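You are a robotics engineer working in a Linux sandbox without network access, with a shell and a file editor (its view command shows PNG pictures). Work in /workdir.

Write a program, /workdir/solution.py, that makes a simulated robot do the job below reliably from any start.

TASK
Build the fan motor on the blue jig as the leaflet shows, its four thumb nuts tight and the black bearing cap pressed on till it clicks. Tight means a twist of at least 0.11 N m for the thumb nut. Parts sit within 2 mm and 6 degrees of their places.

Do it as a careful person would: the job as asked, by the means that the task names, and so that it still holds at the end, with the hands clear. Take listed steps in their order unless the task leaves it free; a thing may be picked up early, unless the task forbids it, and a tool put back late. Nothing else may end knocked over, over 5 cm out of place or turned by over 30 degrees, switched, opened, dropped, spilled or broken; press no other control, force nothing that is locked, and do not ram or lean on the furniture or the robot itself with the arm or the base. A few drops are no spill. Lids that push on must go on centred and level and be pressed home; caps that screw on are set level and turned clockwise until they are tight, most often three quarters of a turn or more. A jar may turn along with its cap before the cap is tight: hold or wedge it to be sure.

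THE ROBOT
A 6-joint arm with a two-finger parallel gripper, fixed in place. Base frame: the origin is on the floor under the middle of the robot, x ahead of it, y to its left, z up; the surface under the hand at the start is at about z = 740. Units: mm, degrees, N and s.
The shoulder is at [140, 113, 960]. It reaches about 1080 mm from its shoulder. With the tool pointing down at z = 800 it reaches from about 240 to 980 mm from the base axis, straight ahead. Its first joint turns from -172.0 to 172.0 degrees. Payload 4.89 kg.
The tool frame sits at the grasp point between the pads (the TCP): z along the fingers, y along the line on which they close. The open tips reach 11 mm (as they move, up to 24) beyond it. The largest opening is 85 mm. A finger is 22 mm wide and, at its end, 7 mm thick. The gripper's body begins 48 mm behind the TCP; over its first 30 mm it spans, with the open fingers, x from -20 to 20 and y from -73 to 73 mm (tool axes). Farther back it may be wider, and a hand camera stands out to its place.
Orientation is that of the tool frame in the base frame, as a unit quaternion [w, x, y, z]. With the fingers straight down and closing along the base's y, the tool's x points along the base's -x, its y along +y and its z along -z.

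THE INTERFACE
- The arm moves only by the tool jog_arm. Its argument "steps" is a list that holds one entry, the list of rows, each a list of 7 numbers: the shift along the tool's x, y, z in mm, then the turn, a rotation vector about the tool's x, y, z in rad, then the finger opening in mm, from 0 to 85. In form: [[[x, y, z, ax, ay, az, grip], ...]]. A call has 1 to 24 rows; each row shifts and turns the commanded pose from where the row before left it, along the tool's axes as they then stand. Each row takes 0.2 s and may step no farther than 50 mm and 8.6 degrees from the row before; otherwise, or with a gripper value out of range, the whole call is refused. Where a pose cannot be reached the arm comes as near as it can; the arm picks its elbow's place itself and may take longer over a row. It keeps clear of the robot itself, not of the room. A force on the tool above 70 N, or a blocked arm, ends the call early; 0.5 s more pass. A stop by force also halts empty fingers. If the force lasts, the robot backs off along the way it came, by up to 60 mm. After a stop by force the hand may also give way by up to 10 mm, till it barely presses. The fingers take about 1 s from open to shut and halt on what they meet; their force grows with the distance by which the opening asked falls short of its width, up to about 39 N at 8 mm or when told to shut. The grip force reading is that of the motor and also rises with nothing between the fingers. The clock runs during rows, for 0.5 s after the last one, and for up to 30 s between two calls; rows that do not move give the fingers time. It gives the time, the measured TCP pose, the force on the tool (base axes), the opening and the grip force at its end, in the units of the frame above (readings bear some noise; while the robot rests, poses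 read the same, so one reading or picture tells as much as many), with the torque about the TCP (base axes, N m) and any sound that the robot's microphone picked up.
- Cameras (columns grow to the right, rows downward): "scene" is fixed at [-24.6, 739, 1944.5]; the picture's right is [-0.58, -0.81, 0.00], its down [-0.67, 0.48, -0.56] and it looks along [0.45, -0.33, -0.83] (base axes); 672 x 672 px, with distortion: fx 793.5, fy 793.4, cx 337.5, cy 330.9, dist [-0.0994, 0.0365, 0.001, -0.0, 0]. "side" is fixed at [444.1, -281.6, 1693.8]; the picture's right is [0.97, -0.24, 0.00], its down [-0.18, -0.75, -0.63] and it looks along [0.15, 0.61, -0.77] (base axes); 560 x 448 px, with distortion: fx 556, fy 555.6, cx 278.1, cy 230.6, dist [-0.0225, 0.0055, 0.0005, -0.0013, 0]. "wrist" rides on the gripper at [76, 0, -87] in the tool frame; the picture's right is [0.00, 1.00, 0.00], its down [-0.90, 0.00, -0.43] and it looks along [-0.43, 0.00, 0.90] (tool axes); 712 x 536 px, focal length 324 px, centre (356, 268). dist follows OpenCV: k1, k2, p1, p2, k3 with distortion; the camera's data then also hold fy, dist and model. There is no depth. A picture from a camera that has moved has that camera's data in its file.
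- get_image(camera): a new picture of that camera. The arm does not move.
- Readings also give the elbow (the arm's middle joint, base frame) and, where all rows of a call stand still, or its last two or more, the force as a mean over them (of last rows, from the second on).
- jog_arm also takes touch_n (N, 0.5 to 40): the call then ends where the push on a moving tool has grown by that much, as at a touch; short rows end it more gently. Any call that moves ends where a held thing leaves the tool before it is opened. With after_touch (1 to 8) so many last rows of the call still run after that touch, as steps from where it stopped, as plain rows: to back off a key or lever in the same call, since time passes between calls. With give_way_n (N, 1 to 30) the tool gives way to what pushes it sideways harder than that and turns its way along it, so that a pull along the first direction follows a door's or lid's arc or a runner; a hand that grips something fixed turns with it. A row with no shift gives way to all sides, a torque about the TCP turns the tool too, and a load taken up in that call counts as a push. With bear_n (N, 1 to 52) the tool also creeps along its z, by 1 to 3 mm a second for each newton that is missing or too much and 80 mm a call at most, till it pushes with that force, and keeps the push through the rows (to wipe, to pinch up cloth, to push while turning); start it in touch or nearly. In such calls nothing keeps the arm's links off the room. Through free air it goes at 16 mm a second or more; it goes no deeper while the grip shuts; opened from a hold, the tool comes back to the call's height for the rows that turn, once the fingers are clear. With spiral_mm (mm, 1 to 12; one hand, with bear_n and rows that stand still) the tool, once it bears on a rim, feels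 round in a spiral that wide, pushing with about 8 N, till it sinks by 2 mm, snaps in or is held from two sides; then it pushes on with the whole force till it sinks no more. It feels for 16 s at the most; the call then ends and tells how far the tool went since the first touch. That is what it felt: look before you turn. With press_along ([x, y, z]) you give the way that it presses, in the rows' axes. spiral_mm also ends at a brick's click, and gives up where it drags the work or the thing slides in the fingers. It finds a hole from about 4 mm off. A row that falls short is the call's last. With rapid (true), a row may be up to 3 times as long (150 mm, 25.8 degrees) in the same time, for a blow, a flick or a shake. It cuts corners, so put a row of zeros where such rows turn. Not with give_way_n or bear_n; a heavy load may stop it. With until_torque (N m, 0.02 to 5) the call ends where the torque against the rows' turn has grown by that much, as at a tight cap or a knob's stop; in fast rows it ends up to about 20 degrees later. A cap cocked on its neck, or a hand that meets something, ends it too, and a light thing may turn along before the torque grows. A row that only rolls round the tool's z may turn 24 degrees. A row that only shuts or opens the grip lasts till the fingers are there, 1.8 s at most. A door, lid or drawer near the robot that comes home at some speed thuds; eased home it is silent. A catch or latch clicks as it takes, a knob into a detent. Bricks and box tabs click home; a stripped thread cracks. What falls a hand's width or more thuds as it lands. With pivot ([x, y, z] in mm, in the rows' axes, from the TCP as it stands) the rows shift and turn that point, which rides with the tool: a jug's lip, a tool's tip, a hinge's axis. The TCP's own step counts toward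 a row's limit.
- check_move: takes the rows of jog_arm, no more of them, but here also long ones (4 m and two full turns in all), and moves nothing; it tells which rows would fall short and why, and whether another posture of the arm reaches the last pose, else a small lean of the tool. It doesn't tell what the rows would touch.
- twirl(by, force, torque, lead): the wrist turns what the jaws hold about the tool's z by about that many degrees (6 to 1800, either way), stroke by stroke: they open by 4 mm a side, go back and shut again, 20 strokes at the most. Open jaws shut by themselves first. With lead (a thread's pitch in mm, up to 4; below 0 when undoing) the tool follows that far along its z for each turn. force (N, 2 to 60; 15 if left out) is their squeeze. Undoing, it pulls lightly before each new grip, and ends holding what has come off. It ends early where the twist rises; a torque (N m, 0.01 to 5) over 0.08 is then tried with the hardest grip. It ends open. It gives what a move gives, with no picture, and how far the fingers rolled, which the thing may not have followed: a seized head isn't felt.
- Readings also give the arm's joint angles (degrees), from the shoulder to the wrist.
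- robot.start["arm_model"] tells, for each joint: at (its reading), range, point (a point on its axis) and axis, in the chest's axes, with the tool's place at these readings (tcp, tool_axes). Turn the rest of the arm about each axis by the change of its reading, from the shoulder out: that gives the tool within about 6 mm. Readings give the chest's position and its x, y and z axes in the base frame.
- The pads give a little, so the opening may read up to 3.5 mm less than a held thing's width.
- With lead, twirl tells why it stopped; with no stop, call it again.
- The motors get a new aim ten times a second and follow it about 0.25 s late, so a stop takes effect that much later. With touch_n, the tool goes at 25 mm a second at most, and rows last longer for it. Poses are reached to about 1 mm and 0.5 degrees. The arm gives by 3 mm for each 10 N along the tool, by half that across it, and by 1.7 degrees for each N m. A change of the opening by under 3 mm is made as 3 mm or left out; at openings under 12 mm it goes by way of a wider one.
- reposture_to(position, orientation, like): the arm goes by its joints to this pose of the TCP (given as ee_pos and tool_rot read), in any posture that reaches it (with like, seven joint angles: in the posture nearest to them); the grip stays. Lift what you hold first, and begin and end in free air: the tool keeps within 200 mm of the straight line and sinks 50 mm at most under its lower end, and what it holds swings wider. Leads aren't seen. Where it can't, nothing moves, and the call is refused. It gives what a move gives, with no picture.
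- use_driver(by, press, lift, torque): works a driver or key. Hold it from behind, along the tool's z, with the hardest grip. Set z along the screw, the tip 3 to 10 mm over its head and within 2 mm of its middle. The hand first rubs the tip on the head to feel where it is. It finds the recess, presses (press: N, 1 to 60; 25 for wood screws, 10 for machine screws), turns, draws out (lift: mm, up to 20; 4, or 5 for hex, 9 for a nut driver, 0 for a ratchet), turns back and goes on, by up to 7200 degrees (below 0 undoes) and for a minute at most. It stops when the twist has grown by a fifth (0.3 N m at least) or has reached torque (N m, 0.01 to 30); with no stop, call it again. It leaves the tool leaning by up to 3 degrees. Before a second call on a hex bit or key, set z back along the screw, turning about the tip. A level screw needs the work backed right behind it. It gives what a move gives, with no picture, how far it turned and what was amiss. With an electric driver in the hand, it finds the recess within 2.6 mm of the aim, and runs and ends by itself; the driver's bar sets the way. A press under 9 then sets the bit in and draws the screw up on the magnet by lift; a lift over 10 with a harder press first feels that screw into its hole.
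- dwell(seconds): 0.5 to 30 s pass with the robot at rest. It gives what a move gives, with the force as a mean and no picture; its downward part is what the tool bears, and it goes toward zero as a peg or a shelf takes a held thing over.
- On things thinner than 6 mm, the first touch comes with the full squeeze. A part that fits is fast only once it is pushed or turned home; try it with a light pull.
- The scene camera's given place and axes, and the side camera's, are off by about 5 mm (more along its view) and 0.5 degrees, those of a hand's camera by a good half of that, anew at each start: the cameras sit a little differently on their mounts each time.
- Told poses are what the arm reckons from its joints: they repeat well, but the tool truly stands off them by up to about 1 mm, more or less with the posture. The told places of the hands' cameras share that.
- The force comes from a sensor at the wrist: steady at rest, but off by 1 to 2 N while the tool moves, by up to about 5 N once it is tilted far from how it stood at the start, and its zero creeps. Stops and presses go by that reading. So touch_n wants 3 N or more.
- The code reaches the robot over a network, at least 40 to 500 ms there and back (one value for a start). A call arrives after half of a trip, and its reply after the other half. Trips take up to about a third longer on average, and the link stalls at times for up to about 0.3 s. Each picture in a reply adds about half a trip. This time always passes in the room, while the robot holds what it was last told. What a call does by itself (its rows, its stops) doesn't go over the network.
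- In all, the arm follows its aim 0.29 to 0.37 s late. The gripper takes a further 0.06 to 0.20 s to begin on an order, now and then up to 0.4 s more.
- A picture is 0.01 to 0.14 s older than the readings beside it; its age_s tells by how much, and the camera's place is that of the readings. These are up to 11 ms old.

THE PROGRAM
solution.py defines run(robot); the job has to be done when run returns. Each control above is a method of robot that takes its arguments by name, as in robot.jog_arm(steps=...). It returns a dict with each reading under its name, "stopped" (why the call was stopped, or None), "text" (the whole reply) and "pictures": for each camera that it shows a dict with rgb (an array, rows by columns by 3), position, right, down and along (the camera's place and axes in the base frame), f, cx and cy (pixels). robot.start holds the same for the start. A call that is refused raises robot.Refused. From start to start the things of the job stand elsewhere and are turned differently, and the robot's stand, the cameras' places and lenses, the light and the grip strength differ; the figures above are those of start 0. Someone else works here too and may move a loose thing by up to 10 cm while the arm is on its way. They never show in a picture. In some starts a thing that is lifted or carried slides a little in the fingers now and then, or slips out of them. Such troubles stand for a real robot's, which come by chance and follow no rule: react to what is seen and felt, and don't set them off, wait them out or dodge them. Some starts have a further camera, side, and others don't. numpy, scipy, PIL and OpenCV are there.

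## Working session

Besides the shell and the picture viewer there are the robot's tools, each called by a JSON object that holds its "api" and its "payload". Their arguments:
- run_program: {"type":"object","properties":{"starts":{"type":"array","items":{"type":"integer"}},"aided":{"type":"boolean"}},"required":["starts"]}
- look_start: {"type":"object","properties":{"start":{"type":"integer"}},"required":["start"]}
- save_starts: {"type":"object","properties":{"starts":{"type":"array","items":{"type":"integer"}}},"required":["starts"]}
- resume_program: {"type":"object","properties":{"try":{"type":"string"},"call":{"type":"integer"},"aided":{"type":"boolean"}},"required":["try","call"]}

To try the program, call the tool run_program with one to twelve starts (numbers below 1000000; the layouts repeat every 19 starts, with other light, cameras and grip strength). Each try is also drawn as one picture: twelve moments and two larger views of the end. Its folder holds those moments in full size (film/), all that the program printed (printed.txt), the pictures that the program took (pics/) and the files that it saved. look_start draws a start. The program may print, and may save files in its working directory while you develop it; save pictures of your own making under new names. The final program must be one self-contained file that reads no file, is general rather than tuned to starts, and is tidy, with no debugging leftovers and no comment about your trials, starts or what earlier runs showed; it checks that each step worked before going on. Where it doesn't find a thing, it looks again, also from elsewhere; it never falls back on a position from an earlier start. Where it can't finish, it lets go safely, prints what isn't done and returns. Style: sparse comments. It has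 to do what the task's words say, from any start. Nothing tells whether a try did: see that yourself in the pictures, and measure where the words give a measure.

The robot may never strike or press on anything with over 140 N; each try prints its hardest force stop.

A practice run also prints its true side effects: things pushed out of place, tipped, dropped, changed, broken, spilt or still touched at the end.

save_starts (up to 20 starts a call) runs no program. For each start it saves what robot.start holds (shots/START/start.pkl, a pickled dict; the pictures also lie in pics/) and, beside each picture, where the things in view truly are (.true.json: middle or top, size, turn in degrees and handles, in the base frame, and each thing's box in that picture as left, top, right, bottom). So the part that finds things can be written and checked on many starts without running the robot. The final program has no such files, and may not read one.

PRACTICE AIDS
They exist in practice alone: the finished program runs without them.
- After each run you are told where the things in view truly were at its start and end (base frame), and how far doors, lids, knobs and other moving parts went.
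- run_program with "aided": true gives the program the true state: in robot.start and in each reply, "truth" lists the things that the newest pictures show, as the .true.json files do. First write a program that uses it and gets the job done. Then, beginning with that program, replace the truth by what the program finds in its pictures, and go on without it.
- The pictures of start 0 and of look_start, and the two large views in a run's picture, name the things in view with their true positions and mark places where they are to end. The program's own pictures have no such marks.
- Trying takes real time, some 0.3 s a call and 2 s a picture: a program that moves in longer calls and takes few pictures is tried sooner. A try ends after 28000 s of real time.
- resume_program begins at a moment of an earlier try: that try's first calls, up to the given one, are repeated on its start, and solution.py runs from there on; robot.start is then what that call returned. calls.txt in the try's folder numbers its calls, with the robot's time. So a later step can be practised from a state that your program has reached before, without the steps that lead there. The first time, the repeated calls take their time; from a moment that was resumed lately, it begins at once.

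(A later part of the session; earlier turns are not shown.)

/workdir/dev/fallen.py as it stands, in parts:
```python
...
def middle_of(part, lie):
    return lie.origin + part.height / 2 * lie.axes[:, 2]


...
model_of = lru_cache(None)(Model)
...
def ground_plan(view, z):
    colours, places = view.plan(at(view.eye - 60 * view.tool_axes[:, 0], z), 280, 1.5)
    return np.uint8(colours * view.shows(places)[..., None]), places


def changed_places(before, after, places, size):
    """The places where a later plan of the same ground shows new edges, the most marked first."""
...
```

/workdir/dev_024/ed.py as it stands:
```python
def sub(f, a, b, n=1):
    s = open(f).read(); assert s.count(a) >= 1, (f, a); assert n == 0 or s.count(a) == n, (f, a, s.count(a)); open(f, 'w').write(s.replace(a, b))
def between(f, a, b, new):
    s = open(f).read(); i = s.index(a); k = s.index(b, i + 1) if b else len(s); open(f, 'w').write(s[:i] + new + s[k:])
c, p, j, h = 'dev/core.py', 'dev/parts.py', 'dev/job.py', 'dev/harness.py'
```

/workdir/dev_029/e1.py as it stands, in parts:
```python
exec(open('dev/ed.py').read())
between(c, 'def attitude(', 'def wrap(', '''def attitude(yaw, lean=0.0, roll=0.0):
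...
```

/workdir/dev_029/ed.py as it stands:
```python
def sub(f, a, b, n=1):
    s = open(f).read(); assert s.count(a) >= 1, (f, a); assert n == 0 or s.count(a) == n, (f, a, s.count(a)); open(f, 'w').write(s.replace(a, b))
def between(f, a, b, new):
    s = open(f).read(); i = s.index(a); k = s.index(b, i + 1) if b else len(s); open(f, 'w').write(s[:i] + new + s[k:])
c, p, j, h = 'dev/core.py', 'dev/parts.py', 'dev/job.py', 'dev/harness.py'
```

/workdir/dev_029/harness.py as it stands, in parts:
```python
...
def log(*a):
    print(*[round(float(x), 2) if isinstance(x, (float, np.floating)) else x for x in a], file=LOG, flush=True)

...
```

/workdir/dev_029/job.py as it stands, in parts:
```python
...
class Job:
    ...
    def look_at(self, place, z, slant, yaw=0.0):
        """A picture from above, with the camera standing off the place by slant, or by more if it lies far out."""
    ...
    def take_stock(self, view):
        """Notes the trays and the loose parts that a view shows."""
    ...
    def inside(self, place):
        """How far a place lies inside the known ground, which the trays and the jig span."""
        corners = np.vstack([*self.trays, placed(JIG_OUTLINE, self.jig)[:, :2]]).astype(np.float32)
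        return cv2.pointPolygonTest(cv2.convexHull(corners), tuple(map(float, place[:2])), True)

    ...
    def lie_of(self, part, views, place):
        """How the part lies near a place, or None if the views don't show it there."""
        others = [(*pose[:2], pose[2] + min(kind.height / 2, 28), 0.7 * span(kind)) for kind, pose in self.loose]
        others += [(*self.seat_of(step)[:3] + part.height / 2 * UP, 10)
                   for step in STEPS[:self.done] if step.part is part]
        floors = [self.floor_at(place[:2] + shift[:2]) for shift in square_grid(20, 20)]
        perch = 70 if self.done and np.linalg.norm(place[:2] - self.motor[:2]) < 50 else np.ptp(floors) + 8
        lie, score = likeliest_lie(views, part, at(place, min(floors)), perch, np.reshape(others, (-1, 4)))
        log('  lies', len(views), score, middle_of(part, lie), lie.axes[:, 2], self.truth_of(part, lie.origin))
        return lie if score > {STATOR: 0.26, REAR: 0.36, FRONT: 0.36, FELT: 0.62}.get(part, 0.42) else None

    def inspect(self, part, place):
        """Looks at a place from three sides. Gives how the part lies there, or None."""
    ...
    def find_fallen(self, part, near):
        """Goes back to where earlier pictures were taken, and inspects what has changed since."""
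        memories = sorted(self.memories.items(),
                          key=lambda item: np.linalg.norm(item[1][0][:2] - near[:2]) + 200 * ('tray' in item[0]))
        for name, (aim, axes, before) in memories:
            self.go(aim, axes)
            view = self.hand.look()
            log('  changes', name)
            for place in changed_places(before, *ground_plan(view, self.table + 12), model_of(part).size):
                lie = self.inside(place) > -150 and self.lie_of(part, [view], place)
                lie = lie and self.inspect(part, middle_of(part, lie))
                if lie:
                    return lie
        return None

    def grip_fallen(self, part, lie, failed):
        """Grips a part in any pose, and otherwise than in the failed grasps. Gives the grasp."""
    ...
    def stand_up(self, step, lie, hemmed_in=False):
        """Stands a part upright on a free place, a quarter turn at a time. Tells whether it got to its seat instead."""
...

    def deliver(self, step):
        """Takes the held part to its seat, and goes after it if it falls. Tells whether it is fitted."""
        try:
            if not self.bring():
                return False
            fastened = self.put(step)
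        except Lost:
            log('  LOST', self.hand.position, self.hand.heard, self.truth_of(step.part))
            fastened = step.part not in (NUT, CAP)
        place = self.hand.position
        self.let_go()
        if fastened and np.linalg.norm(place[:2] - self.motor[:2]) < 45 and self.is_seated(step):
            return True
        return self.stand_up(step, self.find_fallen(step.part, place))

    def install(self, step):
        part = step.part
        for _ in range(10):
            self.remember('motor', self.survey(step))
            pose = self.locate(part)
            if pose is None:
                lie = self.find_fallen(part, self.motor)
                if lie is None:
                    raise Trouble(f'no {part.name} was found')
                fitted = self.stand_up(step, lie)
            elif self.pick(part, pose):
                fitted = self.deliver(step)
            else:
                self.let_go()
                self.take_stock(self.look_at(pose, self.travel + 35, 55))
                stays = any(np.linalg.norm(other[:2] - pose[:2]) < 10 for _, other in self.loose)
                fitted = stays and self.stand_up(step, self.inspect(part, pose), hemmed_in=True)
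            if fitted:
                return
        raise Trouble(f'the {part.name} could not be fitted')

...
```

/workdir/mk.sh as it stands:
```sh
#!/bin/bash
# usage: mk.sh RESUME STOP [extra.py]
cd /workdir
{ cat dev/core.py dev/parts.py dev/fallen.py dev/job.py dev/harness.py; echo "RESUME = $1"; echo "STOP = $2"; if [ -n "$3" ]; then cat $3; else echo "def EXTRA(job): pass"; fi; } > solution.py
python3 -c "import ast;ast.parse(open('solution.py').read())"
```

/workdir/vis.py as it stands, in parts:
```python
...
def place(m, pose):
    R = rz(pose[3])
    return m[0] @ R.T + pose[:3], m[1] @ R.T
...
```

```bash
cd /workdir && cat dev/parts.py dev/harness.py dev/final.py dev/tools.py dev/lg.sh dev/odd.py dev/drops.py
```

```text
# ---------------------------------------------------------------- the parts

@dataclass(eq=False)
class Part:
    name: str
    width: float
    height: float
    hold: float  # how far above the foot the finger tips go
    colour: str
    face: tuple  # radius and height of a ring that has the part's colour
    skirts: list  # radius and height of the walls' lower edges
    outline: np.ndarray  # the edges seen from above


REAR = Part('rear end shield', 58, 65, 7.5, 'grey', (27.5, 15), [], np.vstack([
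    rectangle(29.1, 29.1, 15, 12, 14), circle(26, 15), holes(20, 3.1, 2, 8, 0)]))
STATOR = Part('wound stator', 58, 36, 4, 'brown', (22.5, 35), [], np.vstack([
    rectangle(29.1, 29.1, 28.5, 7, 18), holes(32.53, 2.2, 28.5, 4, 45)]))
FRONT = Part('front end shield', 58, 21, 4.5, 'grey', (26, 15), [], np.vstack([
    rectangle(29.1, 29.1, 15, 7, 14), holes(32.53, 2.1, 15, 4, 45), holes(20, 3.1, 15, 8, 0)]))
ROTOR = Part('rotor', 7.5, 108, 55, 'grey', (13, 38), [], circle(17.3, 37.6))
FELT = Part('felt oil ring', 22, 12, 6, 'cream', (9.2, 12), [(11, 0.3)], np.vstack([
    circle(11, 11.7), circle(7.3, 11.3, count=24)]))
BUSH = Part('bronze bush', 18, 18, 12, 'brown', (7, 18), [(7, 0.5)], np.vstack([
    circle(9, 17.6), circle(4.1, 16.3, count=20)]))
SLEEVE = Part('spacer sleeve', 15, 10, 2.5, 'red', (6, 10), [(7.5, 0.3)], np.vstack([
    circle(7.5, 9.7), circle(4, 9.5, count=16)]))
NUT = Part('thumb nut', 18.5, 14, 7, 'yellow', (6, 14), [(9.25, 5.3)], np.vstack([
    circle(9.25, 13.7), circle(2.2, 13.7, count=12)]))
CAP = Part('bearing cap', 32, 21, 7, 'black', (10, 21), [(16.1, 0.3)], np.vstack([
    circle(16.1, 20.3), circle(4.4, 20.5, count=24)]))
SHAFT_END = np.vstack([circle(3.75, 106.7), circle(2.5, 108, count=16)])
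PARTS = (REAR, STATOR, FRONT, ROTOR, CAP, FELT, NUT, BUSH, SLEEVE)

# ranges of hue (degrees), saturation and brightness
COLOURS = {'grey': ((-180, 180), (0, 0.33), (60, 256)), 'cream': ((-180, 180), (0, 0.45), (60, 256)),
           'black': ((-180, 180), (0, 0.5), (0, 110)), 'red': ((-25, 13), (0.35, 1), (35, 256)),
           'brown': ((10, 32), (0.4, 1), (35, 256)), 'yellow': ((32, 80), (0.25, 1), (45, 256))}


def is_square(part):
    return part.width == 58


def span(part):
    return 41 if is_square(part) else np.abs(part.outline[:, :2]).max()


def coloured(part, colours):
    """Which of an array of colours may be the part's."""
    hsv = cv2.cvtColor(np.clip(colours, 0, 255), cv2.COLOR_RGB2HSV)
    hsv[..., 0] = wrap(hsv[..., 0], 360)
    low, high = np.transpose(COLOURS[part.colour])
    return ((hsv >= low) & (hsv <= high)).all(-1)


def has_colour(view, part, pose):
    points = placed(circle(*part.face), pose)[:, :3]
    points = points[view.shows(points)]
    if len(points) == 0:
        return False
    return coloured(part, np.median(view.sample(view.project(points[None])), 1, keepdims=True)).all()


def edges_of(part, pose, view):
    """The part's edges that show in a view, in the part's own frame."""
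    eye = ((view.eye - pose[:3]) @ turn(pose[3]))[:2]
    curves = [part.outline]
    for radius, z in part.skirts:
        skirt = circle(radius, z, count=72)
        curves.append(skirt[skirt[:, :2] @ eye / radius > radius + 0.4 * np.linalg.norm(eye)])
    return np.vstack(curves)


def square_grid(half, step):
    steps = np.arange(-half, half + step / 2, step)
    return np.array([(x, y, 0) for x in steps for y in steps])


def spot(view, part, pose, reach):
    """The part's pose within reach of a guess, at the guessed height, and how well it matches."""
    curve = edges_of(part, pose, view)
    shifts = square_grid(reach, 0.5 if reach < 3.5 else 1.0)
    pose = pose + [*shifts[view.match(placed(curve, pose), shifts).argmax()], 0]
    pose = fit_pose([view], curve, pose, [0, 1, 3] if is_square(part) else [0, 1], (2.5, 1.5))[0]
    return pose, view.match(placed(curve, pose), np.zeros(3))[0]


def sound(view, part, pose, low, high):
    """How far above a guessed pose the part lies, between low and high, and how well it matches."""
    rises = np.arange(low, high, 0.25)
    scores = view.match(placed(edges_of(part, pose, view), pose), rises[:, None] * UP)
    return rises[scores.argmax()], scores.max()


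def shaft_tip(view, motor):
    """Where the tip of the fitted rotor's shaft stands."""
    shifts = square_grid(2, 0.25)
    tip = placed(SHAFT_END, at_level(motor, SHAFT_TOP - ROTOR.height))
    scores = view.match(tip, shifts) - 0.06 * np.linalg.norm(shifts, axis=1)
    log('  shaft', shifts[scores.argmax()], scores.max())
    return motor[:2] + shifts[scores.argmax(), :2]


def likely_poses(view, part, centre, half):
    """Where in a plan of the view the part's top edges may lie."""
    top = part.outline[:, 2].max()
    colours, places = view.plan(centre + top * UP, half, 1.0)
    grain = grain_of(colours) * view.in_frame(places)[..., None]
    rim = part.outline[part.outline[:, 2] > top - 1]
    yaws = np.arange(-45, 45, 4.5) if is_square(part) else [0.0]
    scores = []
    for yaw in yaws:
        curve = placed(rim, [0, 0, 0, yaw])
        across = -(curve[:, 4] + 1j * curve[:, 3]) ** 2 / len(curve)
        kernel = np.zeros((81, 81, 2), np.float32)
        np.add.at(kernel, tuple(np.rint(curve[:, :2].T + 40).astype(int)), np.column_stack([across.real, across.imag]))
        scores.append(sum(cv2.filter2D(grain[..., i], -1, kernel[..., i]) for i in (0, 1)))
    best, turned = np.max(scores, 0), np.argmax(scores, 0)
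    peaks = np.argwhere((best == cv2.dilate(best, np.ones((15, 15)))) & (best > 0.3))
    peaks = sorted(map(tuple, peaks), key=lambda peak: -best[peak])[:10]
    return [np.array([*places[peak][:2], centre[2], yaws[turned[peak]]]) for peak in peaks]


def loose_parts(view, centre, half, kinds=PARTS):
    """The parts that stand upright at the centre's height, as (part, pose)."""
    matches = []
    for part in kinds:
        for pose in likely_poses(view, part, centre, half):
            if has_colour(view, part, pose):
                pose, score = spot(view, part, pose, 1.5)
                if score > 0.45:
                    matches.append((score + span(part) / 200, part, pose))
    found = []
    for _, part, pose in sorted(matches, key=lambda match: -match[0]):
        if all(np.linalg.norm(pose[:2] - other[:2]) > 0.7 * (span(part) + span(kind)) for kind, other in found):
            found.append((part, pose))
    return found


def grip_place(part, pose, axes):
    """Where the tool stands to grip an upright part."""
    height = max(part.hold, 2.5 + 11 * abs(axes[2, 0])) + 6
    return at(pose, pose[2] + height) - axes[:, 2] * (tip_reach(part.width) - 6)


def clearance(place, axes, opening, obstacles):
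    """The room between the hand at a pose and the tops of the obstacles."""
    x, y, z = ((obstacles - place) @ axes).T
    gap = opening / 2
    room = np.inf
    # Boxes: the middle along the tool's x, half the length and width, and the bottom above the finger tips.
    for middle, half_x, half_y, bottom in ((0, 11, gap + 7, -3), (0, 11, gap + 13, 8), (0, 15, gap + 35, 36),
                                           (0, 22, 75, 62), (76, 35, 30, 85), (0, 45, 45, 100), (0, 60, 110, 190)):
        distance = np.maximum(np.abs(x - middle) - half_x, np.abs(y) - half_y)
        room = min(room, distance[tip_reach(opening) - z > bottom].min(initial=np.inf))
    return room


def best_grasp(part, pose, obstacles):
    """The axes and opening with which the hand reaches an upright part and has most room."""
    grasps = []
    for yaw in wrap(pose[3], 90) + np.array([0, -90, 90]) if is_square(part) else np.arange(-90, 91, 7.5):
        for lean in range(0, 46, 3):
            axes = attitude(yaw, lean)
            place = grip_place(part, pose, axes)
            if abs(yaw) <= 100 and reaches(place + 60 * UP, axes):
                for margin in (7, 5, 3.5, 2.5):
                    room = min(clearance(place, axes, part.width + 2 * margin, obstacles), margin - 1)
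                    grasps.append((room - abs(yaw) / 200 - lean / 10, yaw, lean, margin))
                break
    if not grasps:
        raise Trouble(f'the {part.name} lies out of reach')
    _, yaw, lean, margin = max(grasps)
    return attitude(yaw, lean), part.width + 2 * margin


def headroom(part):
    """How far a carried part keeps above things; the rotor can slide farthest in the fingers."""
    return 45 if part is ROTOR else 12


def bulk(part, pose):
    """Points along the top of an upright part, and up its shaft or studs."""
    posts = {ROTOR: [(0, 0)], REAR: product((-STUD, STUD), repeat=2)}.get(part, [])
    return placed(np.vstack([part.outline] + [line((x, y, 20), (x, y, part.height), 8) for x, y in posts]), pose)[:, :3]


# seat: the level of the part's foot above the jig; entry: the level at which it first meets something;
# base: the part whose edges tell where the motor stands, and its level; place: its offset from the motor's axis
Step = namedtuple('Step', 'part seat entry base place', defaults=[(0, 0)])
STEPS = (Step(REAR, 0, 7, None), Step(FELT, 3, 10, (REAR, 0)), Step(BUSH, 3, 16, (REAR, 0)),
         Step(STATOR, 14, 60, (REAR, 0)), Step(ROTOR, 3, 34, (STATOR, 14)), Step(SLEEVE, 42, SHAFT_TOP, (STATOR, 14)),
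         Step(FRONT, 42, SHAFT_TOP, (STATOR, 14)),
         *(Step(NUT, 57, STUD_TOP, (FRONT, 42), (x * STUD, y * STUD)) for x, y in ((1, -1), (-1, 1), (1, 1), (-1, -1))),
         Step(FELT, 57, SHAFT_TOP, (FRONT, 42)), Step(BUSH, 57, SHAFT_TOP, (FRONT, 42)),
         Step(CAP, 57, SHAFT_TOP, (FRONT, 42)))


import pickle, os, traceback
np.set_printoptions(precision=2, suppress=True, linewidth=250)
LOG = open('log.txt', 'w')
def log(*a):
    print(*[round(float(x), 2) if isinstance(x, (float, np.floating)) else x for x in a], file=LOG, flush=True)

class Counting:
    def __init__(self, robot, n=0):
        self._r = robot; self.n = n; self.start = robot.start; self.Refused = robot.Refused; self.truth = robot.start.get('truth'); self.pics = 0
    def __getattr__(self, k):
        f = getattr(self._r, k)
        def g(**kw):
            r = f(**kw); self.n += 1
            if r.get('truth') is not None: self.truth = r['truth']
            with open('calls.log', 'a') as o:
                s = {a: (np.array(b).round(2).tolist() if a == 'steps' else b) for a, b in kw.items()}
                o.write(f"#{self.n} {k} {s}\n   " + r['text'].replace('\n', ' | ') + '\n')
            if 'heard' in r['text']: log('  HEARD', self.n, re.findall('heard: (.*)', r['text']))
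            if k == 'get_image':
                pickle.dump((r['pictures'], JOB.hand.opening, JOB.hand.mount, JOB.hand.shift, r.get('truth')), open(f'v{self.n:03d}.pkl', 'wb'))
                LOG.write(f'<{self.n}>')
            return r
        return g

def truth_of(self, part, near=None):
    c = [t for t in self.robot.truth or [] if t['name'] == part.name]
    if not c: return ''
    near = self.hand.position if near is None else near
    t = min(c, key=lambda t: np.linalg.norm(np.subtract(t['centre'], near[:3])))
    return f"[true {t['centre'][:2]} foot {t['foot_top_z'][0] - self.jig[2]:.1f} yaw {t['yaw']} tilt {t['tilt']}]"
Job.truth_of = truth_of

class Pick(pickle.Pickler):
    def persistent_id(self, o): return o.name if isinstance(o, Part) else None
class Unpick(pickle.Unpickler):
    def persistent_load(self, n): return [p for p in PARTS if p.name == n][0]

def run(robot):
    global JOB
    robot = Counting(robot)
    job = JOB = Job(robot)
    def save(i):
        with open(f'state{i}.pkl', 'wb') as f:
            Pick(f).dump((robot.n, {k: v for k, v in job.__dict__.items() if k not in ('robot', 'hand')}, {k: v for k, v in job.hand.__dict__.items() if k != 'robot'}))
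        log(f'--- step {i} call {robot.n} t {job.hand.reading["t"]}')
    try:
        if RESUME:
            robot.n, js, hs = Unpick(open(f'/workdir/runs/{RESUME[0]}/state{RESUME[1]}.pkl', 'rb')).load()
            job.__dict__.update(js); job.hand.__dict__.update(hs)
        else:
            job.find_jig(); job.find_trays()
        while True:
            save(job.done)
            if job.done in (len(STEPS), STOP): break
            job.install(STEPS[job.done]); job.done += 1
        EXTRA(job)
        job.withdraw()
        print('OK', job.done)
    except Exception as e:
        log(traceback.format_exc()); print('FAIL', job.done, repr(e))
        job.hand.look()
        for c in robot.start['pictures'] if not RESUME else ['scene']: robot.get_image(camera=c)
        job.withdraw()
import re
s = ''.join(open(f'/workdir/dev/{n}.py').read() for n in ('core', 'parts', 'fallen', 'job', 'main'))
s = re.sub(r'^ *log\(.*\n', '', s, flags=re.M)
for a, b in (("stop = hand.move(tool - 4 * UP", "hand.move(tool - 4 * UP"), ("short = self.push_down(goal[2], 8)", "self.push_down(goal[2], 8)"),
             ("stop = hand.move(grasp.place,", "hand.move(grasp.place,"), ("for name, (aim, axes, before) in", "for _, (aim, axes, before) in")):
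    assert s.count(a) == 1, a
    s = s.replace(a, b)
open('/workdir/final.py', 'w').write(s)
import pickle, glob, re, sys, os
exec(open('/workdir/dev/core.py').read()); exec(open('/workdir/dev/parts.py').read()); exec(open('/workdir/dev/fallen.py').read())
def log(*a): pass
np.set_printoptions(precision=2, suppress=True, linewidth=200)
def rundir(r): return glob.glob(f'/workdir/runs/{int(r):03d}_*')[0] if str(r).isdigit() else '/workdir/runs/' + r.replace('s', '_start')
def nums(r): return sorted(int(re.findall(r'v(\d+)\.pkl', f)[0]) for f in glob.glob(rundir(r) + '/v*.pkl'))
def LV(r, n):
    p, o, m, s, t = pickle.load(open(f'{rundir(r)}/v{n:03d}.pkl', 'rb'))
    v = View(p['wrist'], o, m, s); v.rgb = p['wrist']['rgb']; v.truth = t; v.n = n
    return v
def crop(v, centre=None, s=100, size=400, X=None, label=None, gamma=0.8):
    if centre is None: centre = v.tool + v.tool_axes @ [0, 0, 25]
    u = v.project(np.array(centre, float)[:3]).astype(int) if len(centre) > 2 else np.array(centre); k = size / (2 * s)
    u = np.clip(u, 0, [712, 536])
    im = cv2.copyMakeBorder(v.rgb[:, :, ::-1], 400, 400, 400, 400, 0)
    im = cv2.resize(im[u[1] + 400 - s:u[1] + 400 + s, u[0] + 400 - s:u[0] + 400 + s], (size, size), interpolation=cv2.INTER_CUBIC)
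    im = (255 * (im / 255.) ** gamma).astype(np.uint8)
    if X is not None:
        for q, ok in zip(v.project(X[:, :3]), v.shows(X[:, :3])):
            q = (q - u + s + 0.5) * k - 0.5
            cv2.circle(im, (int(q[0] * 16), int(q[1] * 16)), 14, (255, 0, 255) if ok else (255, 255, 0), -1, cv2.LINE_AA, 4)
    cv2.putText(im, str(v.n if label is None else label), (4, 16), 0, 0.55, (0, 255, 255), 1)
    return im
def sheet(ims, cols, name='/workdir/m.png'):
    ims = list(ims) + [np.zeros_like(ims[0])] * (-len(ims) % cols)
    cv2.imwrite(name, np.vstack([np.hstack(ims[i:i + cols]) for i in range(0, len(ims), cols)]))
#!/bin/bash
# lg.sh run pattern-to-exclude
sed 's/<[0-9]*>//g' /workdir/runs/$1/log.txt | grep -v -E "^  (motor|jig|in hand|start|stock|carry at|shaft|down|HEARD)|^jig" | cut -c1-${2:-170}
import glob,re,sys
for d in sorted(glob.glob(f'runs/{sys.argv[1]}_start*')):
    t=open(d+'/log.txt').read(); out=[]
    for i,seg in enumerate(re.split(r'--- step \d+ call',t)[1:]):
        n={k:len(re.findall(p,seg)) for k,p in dict(above=' above ',low='lowered',spiral='spiral',LOST='LOST',down='set down',lies='lies 3',seat='seated',jig=r'  jig \[',gostop='go stop').items()}
        base=dict(above=1,low=1,seat=1,jig=1)
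        x=[f'{k}{v}' for k,v in n.items() if v!=base.get(k,0)]
        if x and i<14: out.append(f"{i}:"+','.join(x))
    print(d[9:],' '.join(out))
def EXTRA(job): pass
def quick(self, step, square):
    self.hand.jog(rolling(STROKE, 0))
    return True
Job.tighten = quick
_seat = Job.seat_of
Job.seat_of = lambda self, step: _seat(self, step) + [0, 0, 4 * (step.part is NUT), 0]
_install, _jog = Job.install, Hand.jog
def install(self, step):
    key = int(abs(self.robot.start['pictures']['scene']['position'][0]) * 1000)
    rng = np.random.default_rng([key, self.done, SALT])
    self.hand.drop_at = rng.uniform(*WHERE) if self.done in DROPS(key, rng) else None
    self.hand.job = None
    if self.hand.drop_at is not None: log('  WILL DROP', step.part.name, self.hand.drop_at)
    return _install(self, step)
def jog(self, rows, **options):
    job = JOB
    if getattr(self, 'drop_at', None) is not None and job.held and not options and len(rows) > 1:
        aim, axes = self.aim, self.aim_axes
        if not hasattr(self, 'd0') or self.d0 is None: self.d0 = np.linalg.norm(aim[:2] - job.motor[:2])
        for i, row in enumerate(rows):
            aim = aim + axes @ row[:3]; axes = axes @ Rotation.from_rotvec(row[3:6]).as_matrix()
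            d = np.linalg.norm(aim[:2] - job.motor[:2])
            if d < self.d0 - 1 and d < self.drop_at * self.d0 + 35:
                self.drop_at = self.d0 = None
                w = job.gripped + 14
                _jog(self, rows[:i] + [[*r[:6], w] for r in rows[i:i + 3]] + [[0] * 6 + [w]] * 2)
                _jog(self, [[0] * 7])
                log('  DROPPED', self.position)
                return 'left the tool'
    return _jog(self, rows, **options)
Job.install, Hand.jog = install, jog
SALT = 2
WHERE = (0.05, 0.8)
DROPS = lambda key, rng: (5, 6, 7, 9, 11, 12, 13) if key % 2 else (0, 4, 7, 8, 11, 12, 13)
```

```bash
cd /workdir && sed 's/<[0-9]*>//g' runs/030_start121/log.txt | awk '/--- step 1 /,/--- step 2 /' | cut -c1-190 | head -70
```

```text
--- step 1 call 42 t 70.6
  jig [-0.13 -0.27  0.    0.  ] 0.88 [np.float64(0.88), np.float64(0.88)]
  motor [0.03 0.06 0.   0.27] 0.95
  stock [('shie', 833, 516), ('stat', 846, 421), ('ring', 751, 481), ('ring', 701, 522)]
felt oil ring above [751.14 480.64 743.89   0.  ] 1.0 [true [751.0, 481.0] foot -13.6 yaw -82.0 tilt 0]
  down [-0. -0.  0.] 36 [0.3  0.31 0.   0.  ] 0.96 
  gripped 21.3 0.9 [-0.38 -0.4  30.22] 0.65
  carry at 35.0
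  go stop stopped in row 3: the held thing left the tool; the commanded pose is  [  8.56 101.06  -1.21]
  in hand 7.75 0.02 18.8 [true [751.0, 480.0] foot -13.6 yaw -78.0 tilt 0]
  LOST [750.4 472.6 803.9]  [true [751.0, 480.0] foot -13.6 yaw -78.0 tilt 0]
  changes part
  changes motor
  lies 1 0.44 [752.34 255.53 778.88] [0.99 0.03 0.14] [true [751.0, 480.0] foot -13.6 yaw -78.0 tilt 0]
  changes tray 1
  lies 1 0.66 [729.93 250.27 767.7 ] [-0.04  0.85  0.53] [true [751.0, 480.0] foot -13.6 yaw -78.0 tilt 0]
  lies 3 0.58 [729.71 247.58 762.28] [-0.03 -0.04  1.  ] [true [751.0, 480.0] foot -13.6 yaw -78.0 tilt 0]
  lies 1 0.72 [729.03 268.54 794.39] [-0.01  0.54  0.84] [true [751.0, 480.0] foot -13.6 yaw -78.0 tilt 0]
  lies 3 0.57 [730.37 246.89 762.56] [-0.01 -0.01  1.  ] [true [751.0, 480.0] foot -13.6 yaw -78.0 tilt 0]
  lies 1 0.72 [728.98 268.89 794.71] [0.   0.54 0.84] [true [751.0, 480.0] foot -13.6 yaw -78.0 tilt 0]
  lies 3 0.56 [731.17 247.37 764.08] [-0.27  0.15  0.95] [true [751.0, 480.0] foot -13.6 yaw -78.0 tilt 0]
  lies 1 0.69 [729.26 258.33 778.07] [0.04 0.48 0.87] [true [751.0, 480.0] foot -13.6 yaw -78.0 tilt 0]
  lies 3 0.59 [730.41 246.74 763.86] [-0.11  0.    0.99] [true [751.0, 480.0] foot -13.6 yaw -78.0 tilt 0]
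  lies 1 0.69 [729.94 257.49 777.21] [-0.15  0.6   0.79] [true [751.0, 480.0] foot -13.6 yaw -78.0 tilt 0]
  lies 3 0.57 [729.56 247.25 762.47] [ 0.01 -0.02  1.  ] [true [751.0, 480.0] foot -13.6 yaw -78.0 tilt 0]
  lies 1 0.68 [729.62 259.46 780.22] [-0.16  0.59  0.79] [true [751.0, 480.0] foot -13.6 yaw -78.0 tilt 0]
  lies 3 0.57 [730.23 247.26 763.78] [-0.11  0.05  0.99] [true [751.0, 480.0] foot -13.6 yaw -78.0 tilt 0]
  lies 1 0.31 [737.8  228.66 776.93] [ 0.02 -0.77  0.63] [true [751.0, 480.0] foot -13.6 yaw -78.0 tilt 0]
  lies 1 0.09 [736.66 283.08 772.92] [ 0.03 -0.86  0.51] [true [751.0, 480.0] foot -13.6 yaw -78.0 tilt 0]
  lies 1 0.63 [716.83 207.46 779.27] [-1.   -0.    0.01] [true [751.0, 480.0] foot -13.6 yaw -78.0 tilt 0]
  lies 3 0.09 [696.14 232.29 774.19] [0.99 0.03 0.13] [true [751.0, 480.0] foot -13.6 yaw -78.0 tilt 0]
  lies 1 0.63 [716.78 203.85 774.88] [-1.   -0.    0.02] [true [751.0, 480.0] foot -13.6 yaw -78.0 tilt 0]
  lies 3 -0.01 [695.72 230.06 779.17] [0.99 0.01 0.12] [true [751.0, 480.0] foot -13.6 yaw -78.0 tilt 0]
  lies 1 0.12 [740.72 209.6  753.56] [ 0.01 -0.77  0.64] [true [751.0, 480.0] foot -13.6 yaw -78.0 tilt 0]
  lies 1 0.15 [686.9  269.87 790.95] [-0.99 -0.02  0.16] [true [751.0, 480.0] foot -13.6 yaw -78.0 tilt 0]
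  lies 1 0.72 [728.98 271.62 798.61] [-0.02  0.54  0.84] [true [751.0, 480.0] foot -13.6 yaw -78.0 tilt 0]
  lies 3 0.57 [730.56 247.09 763.51] [-0.14  0.09  0.99] [true [751.0, 480.0] foot -13.6 yaw -78.0 tilt 0]
  lies 1 0.62 [716.69 200.15 770.3 ] [-1.   -0.    0.01] [true [751.0, 480.0] foot -13.6 yaw -78.0 tilt 0]
  lies 1 0.1 [740.75 210.2  754.41] [ 0.   -0.77  0.63] [true [751.0, 480.0] foot -13.6 yaw -78.0 tilt 0]
  lies 1 0.72 [729.12 268.85 794.74] [0.   0.53 0.85] [true [751.0, 480.0] foot -13.6 yaw -78.0 tilt 0]
  lies 3 0.57 [729.76 248.12 763.59] [-0.    0.01  1.  ] [true [751.0, 480.0] foot -13.6 yaw -78.0 tilt 0]
  lies 1 0.64 [716.73 202.14 772.9 ] [-1.    0.    0.01] [true [751.0, 480.0] foot -13.6 yaw -78.0 tilt 0]
  lies 3 -0.06 [695.65 229.42 779.1 ] [0.99 0.03 0.13] [true [751.0, 480.0] foot -13.6 yaw -78.0 tilt 0]
  lies 1 0.64 [716.73 201.69 772.56] [-1.   -0.    0.01] [true [751.0, 480.0] foot -13.6 yaw -78.0 tilt 0]
  lies 3 0.01 [694.4  232.36 786.98] [0.99 0.02 0.14] [true [751.0, 480.0] foot -13.6 yaw -78.0 tilt 0]
  lies 1 0.29 [751.23 176.45 769.45] [ 0.03 -0.72  0.69] [true [751.0, 480.0] foot -13.6 yaw -78.0 tilt 0]
  lies 1 0.58 [769.48 247.2  793.31] [0.97 0.02 0.26] [true [751.0, 480.0] foot -13.6 yaw -78.0 tilt 0]
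  lies 1 0.57 [716.59 190.79 760.33] [-1.   -0.01  0.02] [true [751.0, 480.0] foot -13.6 yaw -78.0 tilt 0]
  lies 1 0.72 [728.94 271.   798.05] [-0.01  0.54  0.84] [true [751.0, 480.0] foot -13.6 yaw -78.0 tilt 0]
  lies 3 0.56 [730.86 247.29 764.9 ] [-0.21  0.2   0.96] [true [751.0, 480.0] foot -13.6 yaw -78.0 tilt 0]
  lies 1 0.56 [755.65 221.7  756.03] [ 0.68 -0.55  0.49] [true [751.0, 480.0] foot -13.6 yaw -78.0 tilt 0]
  lies 1 0.3 [774.96 242.58 774.98] [0.96 0.   0.26] [true [751.0, 480.0] foot -13.6 yaw -78.0 tilt 0]
  lies 1 0.12 [742.12 281.44 769.6 ] [ 0.04 -0.86  0.51] [true [751.0, 480.0] foot -13.6 yaw -78.0 tilt 0]
  lies 1 0.09 [688.13 253.69 795.76] [-0.99 -0.03  0.16] [true [751.0, 480.0] foot -13.6 yaw -78.0 tilt 0]
  lies 1 0.11 [816.25 433.26 754.  ] [0.92 0.11 0.38] [true [751.0, 480.0] foot -13.6 yaw -78.0 tilt 0]
  lies 1 0.63 [716.75 200.87 771.47] [-1.   -0.    0.01] [true [751.0, 480.0] foot -13.6 yaw -78.0 tilt 0]
  lies 3 -0.14 [695.95 228.48 776.06] [0.99 0.03 0.12] [true [751.0, 480.0] foot -13.6 yaw -78.0 tilt 0]
  lies 1 0.07 [752.11 356.09 763.65] [ 0.12 -0.95  0.28] [true [751.0, 480.0] foot -13.6 yaw -78.0 tilt 0]
  lies 1 0.03 [757.59 342.61 758.76] [ 0.12 -0.95  0.28] [true [751.0, 480.0] foot -13.6 yaw -78.0 tilt 0]
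  changes trays between
  lies 1 0.16 [766.12 236.96 771.44] [0.77 0.04 0.64] [true [751.0, 480.0] foot -13.6 yaw -78.0 tilt 0]
  lies 1 0.62 [707.28 247.19 799.82] [-0.52  0.02  0.85] [true [751.0, 480.0] foot -13.6 yaw -78.0 tilt 0]
  lies 3 0.16 [695.07 240.98 777.82] [0.99 0.02 0.16] [true [751.0, 480.0] foot -13.6 yaw -78.0 tilt 0]
  lies 1 0.62 [709.16 247.06 797.17] [-0.54  0.06  0.84] [true [751.0, 480.0] foot -13.6 yaw -78.0 tilt 0]
  lies 3 0.11 [695.29 241.79 776.3 ] [0.99 0.01 0.15] [true [751.0, 480.0] foot -13.6 yaw -78.0 tilt 0]
  lies 1 0.13 [769.4  259.71 785.76] [ 0.77 -0.01  0.64] [true [751.0, 480.0] foot -13.6 yaw -78.0 tilt 0]
  lies 1 0.19 [726.82 216.5  838.21] [0.76 0.   0.65] [true [751.0, 480.0] foot -13.6 yaw -78.0 tilt 0]
  lies 1 0.3 [727.3  215.54 837.58] [ 0.77 -0.    0.64] [true [751.0, 480.0] foot -13.6 yaw -78.0 tilt 0]
  lies 1 0.25 [770.41 244.64 750.92] [ 0.8  -0.04  0.6 ] [true [751.0, 480.0] foot -13.6 yaw -78.0 tilt 0]
  lies 1 0.26 [770.91 252.39 749.69] [0.79 0.09 0.6 ] [true [751.0, 480.0] foot -13.6 yaw -78.0 tilt 0]
```

```bash
cd /workdir && grep -h "lies" runs/0{1,2}*/log.txt 2>/dev/null | head -0; python3 - <<'E'
import glob,re
import numpy as np
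# felt lie scores, true vs false
out=[]
for f in sorted(glob.glob('runs/0[23]*/log.txt')):
    t=re.sub(r'<\d+>','',open(f).read())
    for i,seg in re.findall(r'--- step (\d+) call(.*?)(?=--- step|\Z)',t,flags=re.S):
        if int(i) in (1,11):
            for n,s,p,tr in re.findall(r'lies (\d) ([-\d.]+) \[([^\]]*)\].*?true \[([^\]]*)\]',seg):
                p=np.array(p.split(),float); tr=np.array(tr.split(','),float)
                out.append((int(n),float(s),np.linalg.norm(p[:2]-tr)<5,f[5:18]))
for n in (1,3):
    print(n,'true',sorted(s for k,s,ok,_ in out if k==n and ok))
    print(n,'false',sorted(s for k,s,ok,_ in out if k==n and not ok)[-8:])
E
```

```text
1 true [0.95, 0.96, 1.0, 1.06, 1.1]
1 false [0.68, 0.69, 0.69, 0.72, 0.72, 0.72, 0.72, 0.72]
3 true [0.99, 1.0, 1.01, 1.01, 1.03, 1.06]
3 false [0.56, 0.57, 0.57, 0.57, 0.57, 0.57, 0.58, 0.59]
```

```bash
cd /workdir && python3 - <<'E'
exec(open('dev/ed.py').read())
sub(j, "FELT: 0.62}", "FELT: 0.74}")
sub(j, """            for place in changed_places(before, *ground_plan(view, self.table + 12), model_of(part).size):
                lie = self.inside(place) > -150 and self.lie_of(part, [view], place)
                lie = lie and self.inspect(part, middle_of(part, lie))
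                if lie:
                    return lie
""", """            for place in changed_places(before, *ground_plan(view, self.table + 12), model_of(part).size):
                guess = self.inside(place) > -150 and self.lie_of(part, [view], place)
                if guess and all(np.linalg.norm(middle_of(part, guess)[:2] - old) > 6 for old in inspected):
                    inspected.append(middle_of(part, guess)[:2])
                    lie = self.inspect(part, inspected[-1])
                    if lie:
                        return lie
""")
sub(j, """        for name, (aim, axes, before) in memories:
""", """        inspected = []
        for name, (aim, axes, before) in memories:
""")
sub(j, """    def deliver(self, step):
        \"\"\"Takes the held part to its seat, and goes after it if it falls. Tells whether it is fitted.\"\"\"
""", """    def still_stands(self, part, pose):
        self.take_stock(self.look_at(pose, self.travel + 35, 55))
        return any(kind is part and np.linalg.norm(other[:2] - pose[:2]) < 8 for kind, other in self.loose)

    def deliver(self, step, source):
        \"\"\"Takes the held part to its seat, and goes after it if it falls. Tells whether it is fitted.\"\"\"
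""")
sub(j, """            return True
        return self.stand_up(step, self.find_fallen(step.part, place))
""", """            return True
        if np.linalg.norm(place[:2] - source[:2]) < 100 and self.still_stands(step.part, source):
            return False
        return self.stand_up(step, self.find_fallen(step.part, place))
""")
sub(j, "fitted = self.deliver(step)", "fitted = self.deliver(step, pose)")
sub(j, """                self.take_stock(self.look_at(pose, self.travel + 35, 55))
                stays = any(np.linalg.norm(other[:2] - pose[:2]) < 10 for _, other in self.loose)
                fitted = stays and self.stand_up(step, self.inspect(part, pose), hemmed_in=True)
""", """                fitted = self.still_stands(part, pose) and self.stand_up(step, self.inspect(part, pose), hemmed_in=True)
""")
E
grep -n "still_stands" dev/job.py; awk 'length>120' dev/job.py | grep -v "log("; grep -n "^--- step 1 " runs/030_start121/log.txt; ./mk.sh "('030_start121',1)" 2
```

```text
584:    def still_stands(self, part, pose):
601:        if np.linalg.norm(place[:2] - source[:2]) < 100 and self.still_stands(step.part, source):
619:                fitted = self.still_stands(part, pose) and self.stand_up(step, self.inspect(part, pose), hemmed_in=True)
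19:--- step 1 call 42 t 70.6
```

```bash
cd /workdir && python3 - <<'E'
exec(open('dev/ed.py').read())
sub(j, """        if np.linalg.norm(place[:2] - source[:2]) < 100 and self.still_stands(step.part, source):
            return False
        return self.stand_up(step, self.find_fallen(step.part, place))
""", """        return not self.still_stands(step.part, source) and self.stand_up(step, self.find_fallen(step.part, place))
""")
E
./mk.sh "('030_start121',1)" 2; awk 'length>120' dev/job.py | grep -v "log("
```

```text
(no output)
```

{"api": "resume_program", "payload": {"try": "030_start121", "call": 42, "aided": true}}

```text
start 121: the program ran to its end; ended at 108 s after 25 calls; force stops 0; side effects: none; picture: runs/031_start121/film.png
truly, at the start (base frame, mm): motor jig middle [820.0, 215.0, 752.0], turned -90.0 degrees; rear end shield middle [739.0, 406.0, 776.0], turned -82.0 degrees; wound stator middle [846.0, 421.0, 762.0], turned -82.0 degrees; rotor middle [856.0, -30.0, 798.0], turned -90.0 degrees; spacer sleeve middle [856.0, 32.0, 749.0], turned -90.0 degrees; front end shield middle [833.0, 516.0, 754.0], turned -82.0 degrees; felt oil ring middle [701.0, 522.0, 750.0], turned -82.0 degrees; bronze bush middle [790.0, 32.0, 753.0], turned -90.0 degrees; felt oil ring middle [751.0, 481.0, 750.0], turned -82.0 degrees; bronze bush middle [790.0, -30.0, 753.0], turned -90.0 degrees; bearing cap middle [856.0, -92.0, 754.0], turned -90.0 degrees; thumb nut middle [724.0, 32.0, 751.0], turned -90.0 degrees; thumb nut middle [724.0, -30.0, 751.0], turned -90.0 degrees; thumb nut middle [724.0, -92.0, 751.0], turned -90.0 degrees; thumb nut middle [790.0, -92.0, 751.0], turned -90.0 degrees
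truly, at the end (base frame, mm): motor jig middle [731.0, 247.0, 752.0], turned -88.0 degrees; rear end shield middle [731.0, 247.0, 790.0], turned -87.0 degrees; wound stator middle [846.0, 421.0, 762.0], turned -82.0 degrees; rotor middle [856.0, -30.0, 798.0], turned -90.0 degrees; spacer sleeve middle [856.0, 32.0, 749.0], turned -90.0 degrees; front end shield middle [833.0, 516.0, 754.0], turned -82.0 degrees; felt oil ring middle [701.0, 522.0, 750.0], turned -82.0 degrees; bronze bush middle [790.0, 32.0, 753.0], turned -90.0 degrees; felt oil ring middle [730.0, 247.0, 767.0], turned -77.0 degrees; bronze bush middle [790.0, -30.0, 753.0], turned -90.0 degrees; bearing cap middle [856.0, -92.0, 754.0], turned -90.0 degrees; thumb nut middle [724.0, 32.0, 751.0], turned -90.0 degrees; thumb nut middle [724.0, -30.0, 751.0], turned -90.0 degrees; thumb nut middle [724.0, -92.0, 751.0], turned -90.0 degrees; thumb nut middle [790.0, -92.0, 751.0], turned -90.0 degrees; motor casting tray middle [786.0, 461.0, 746.0], turned -82.0 degrees
OK 2
```

```bash
cd /workdir && python3 dev/final.py && awk 'length>120' final.py; grep -n "log(\|truth" final.py; python3 -m pyflakes final.py 2>&1 | head; cp final.py solution.py; wc -l solution.py; mkdir -p dev_032 && cp dev/*.py dev_032/
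```

```text
python3.13: No module named pyflakes
1529 solution.py
```

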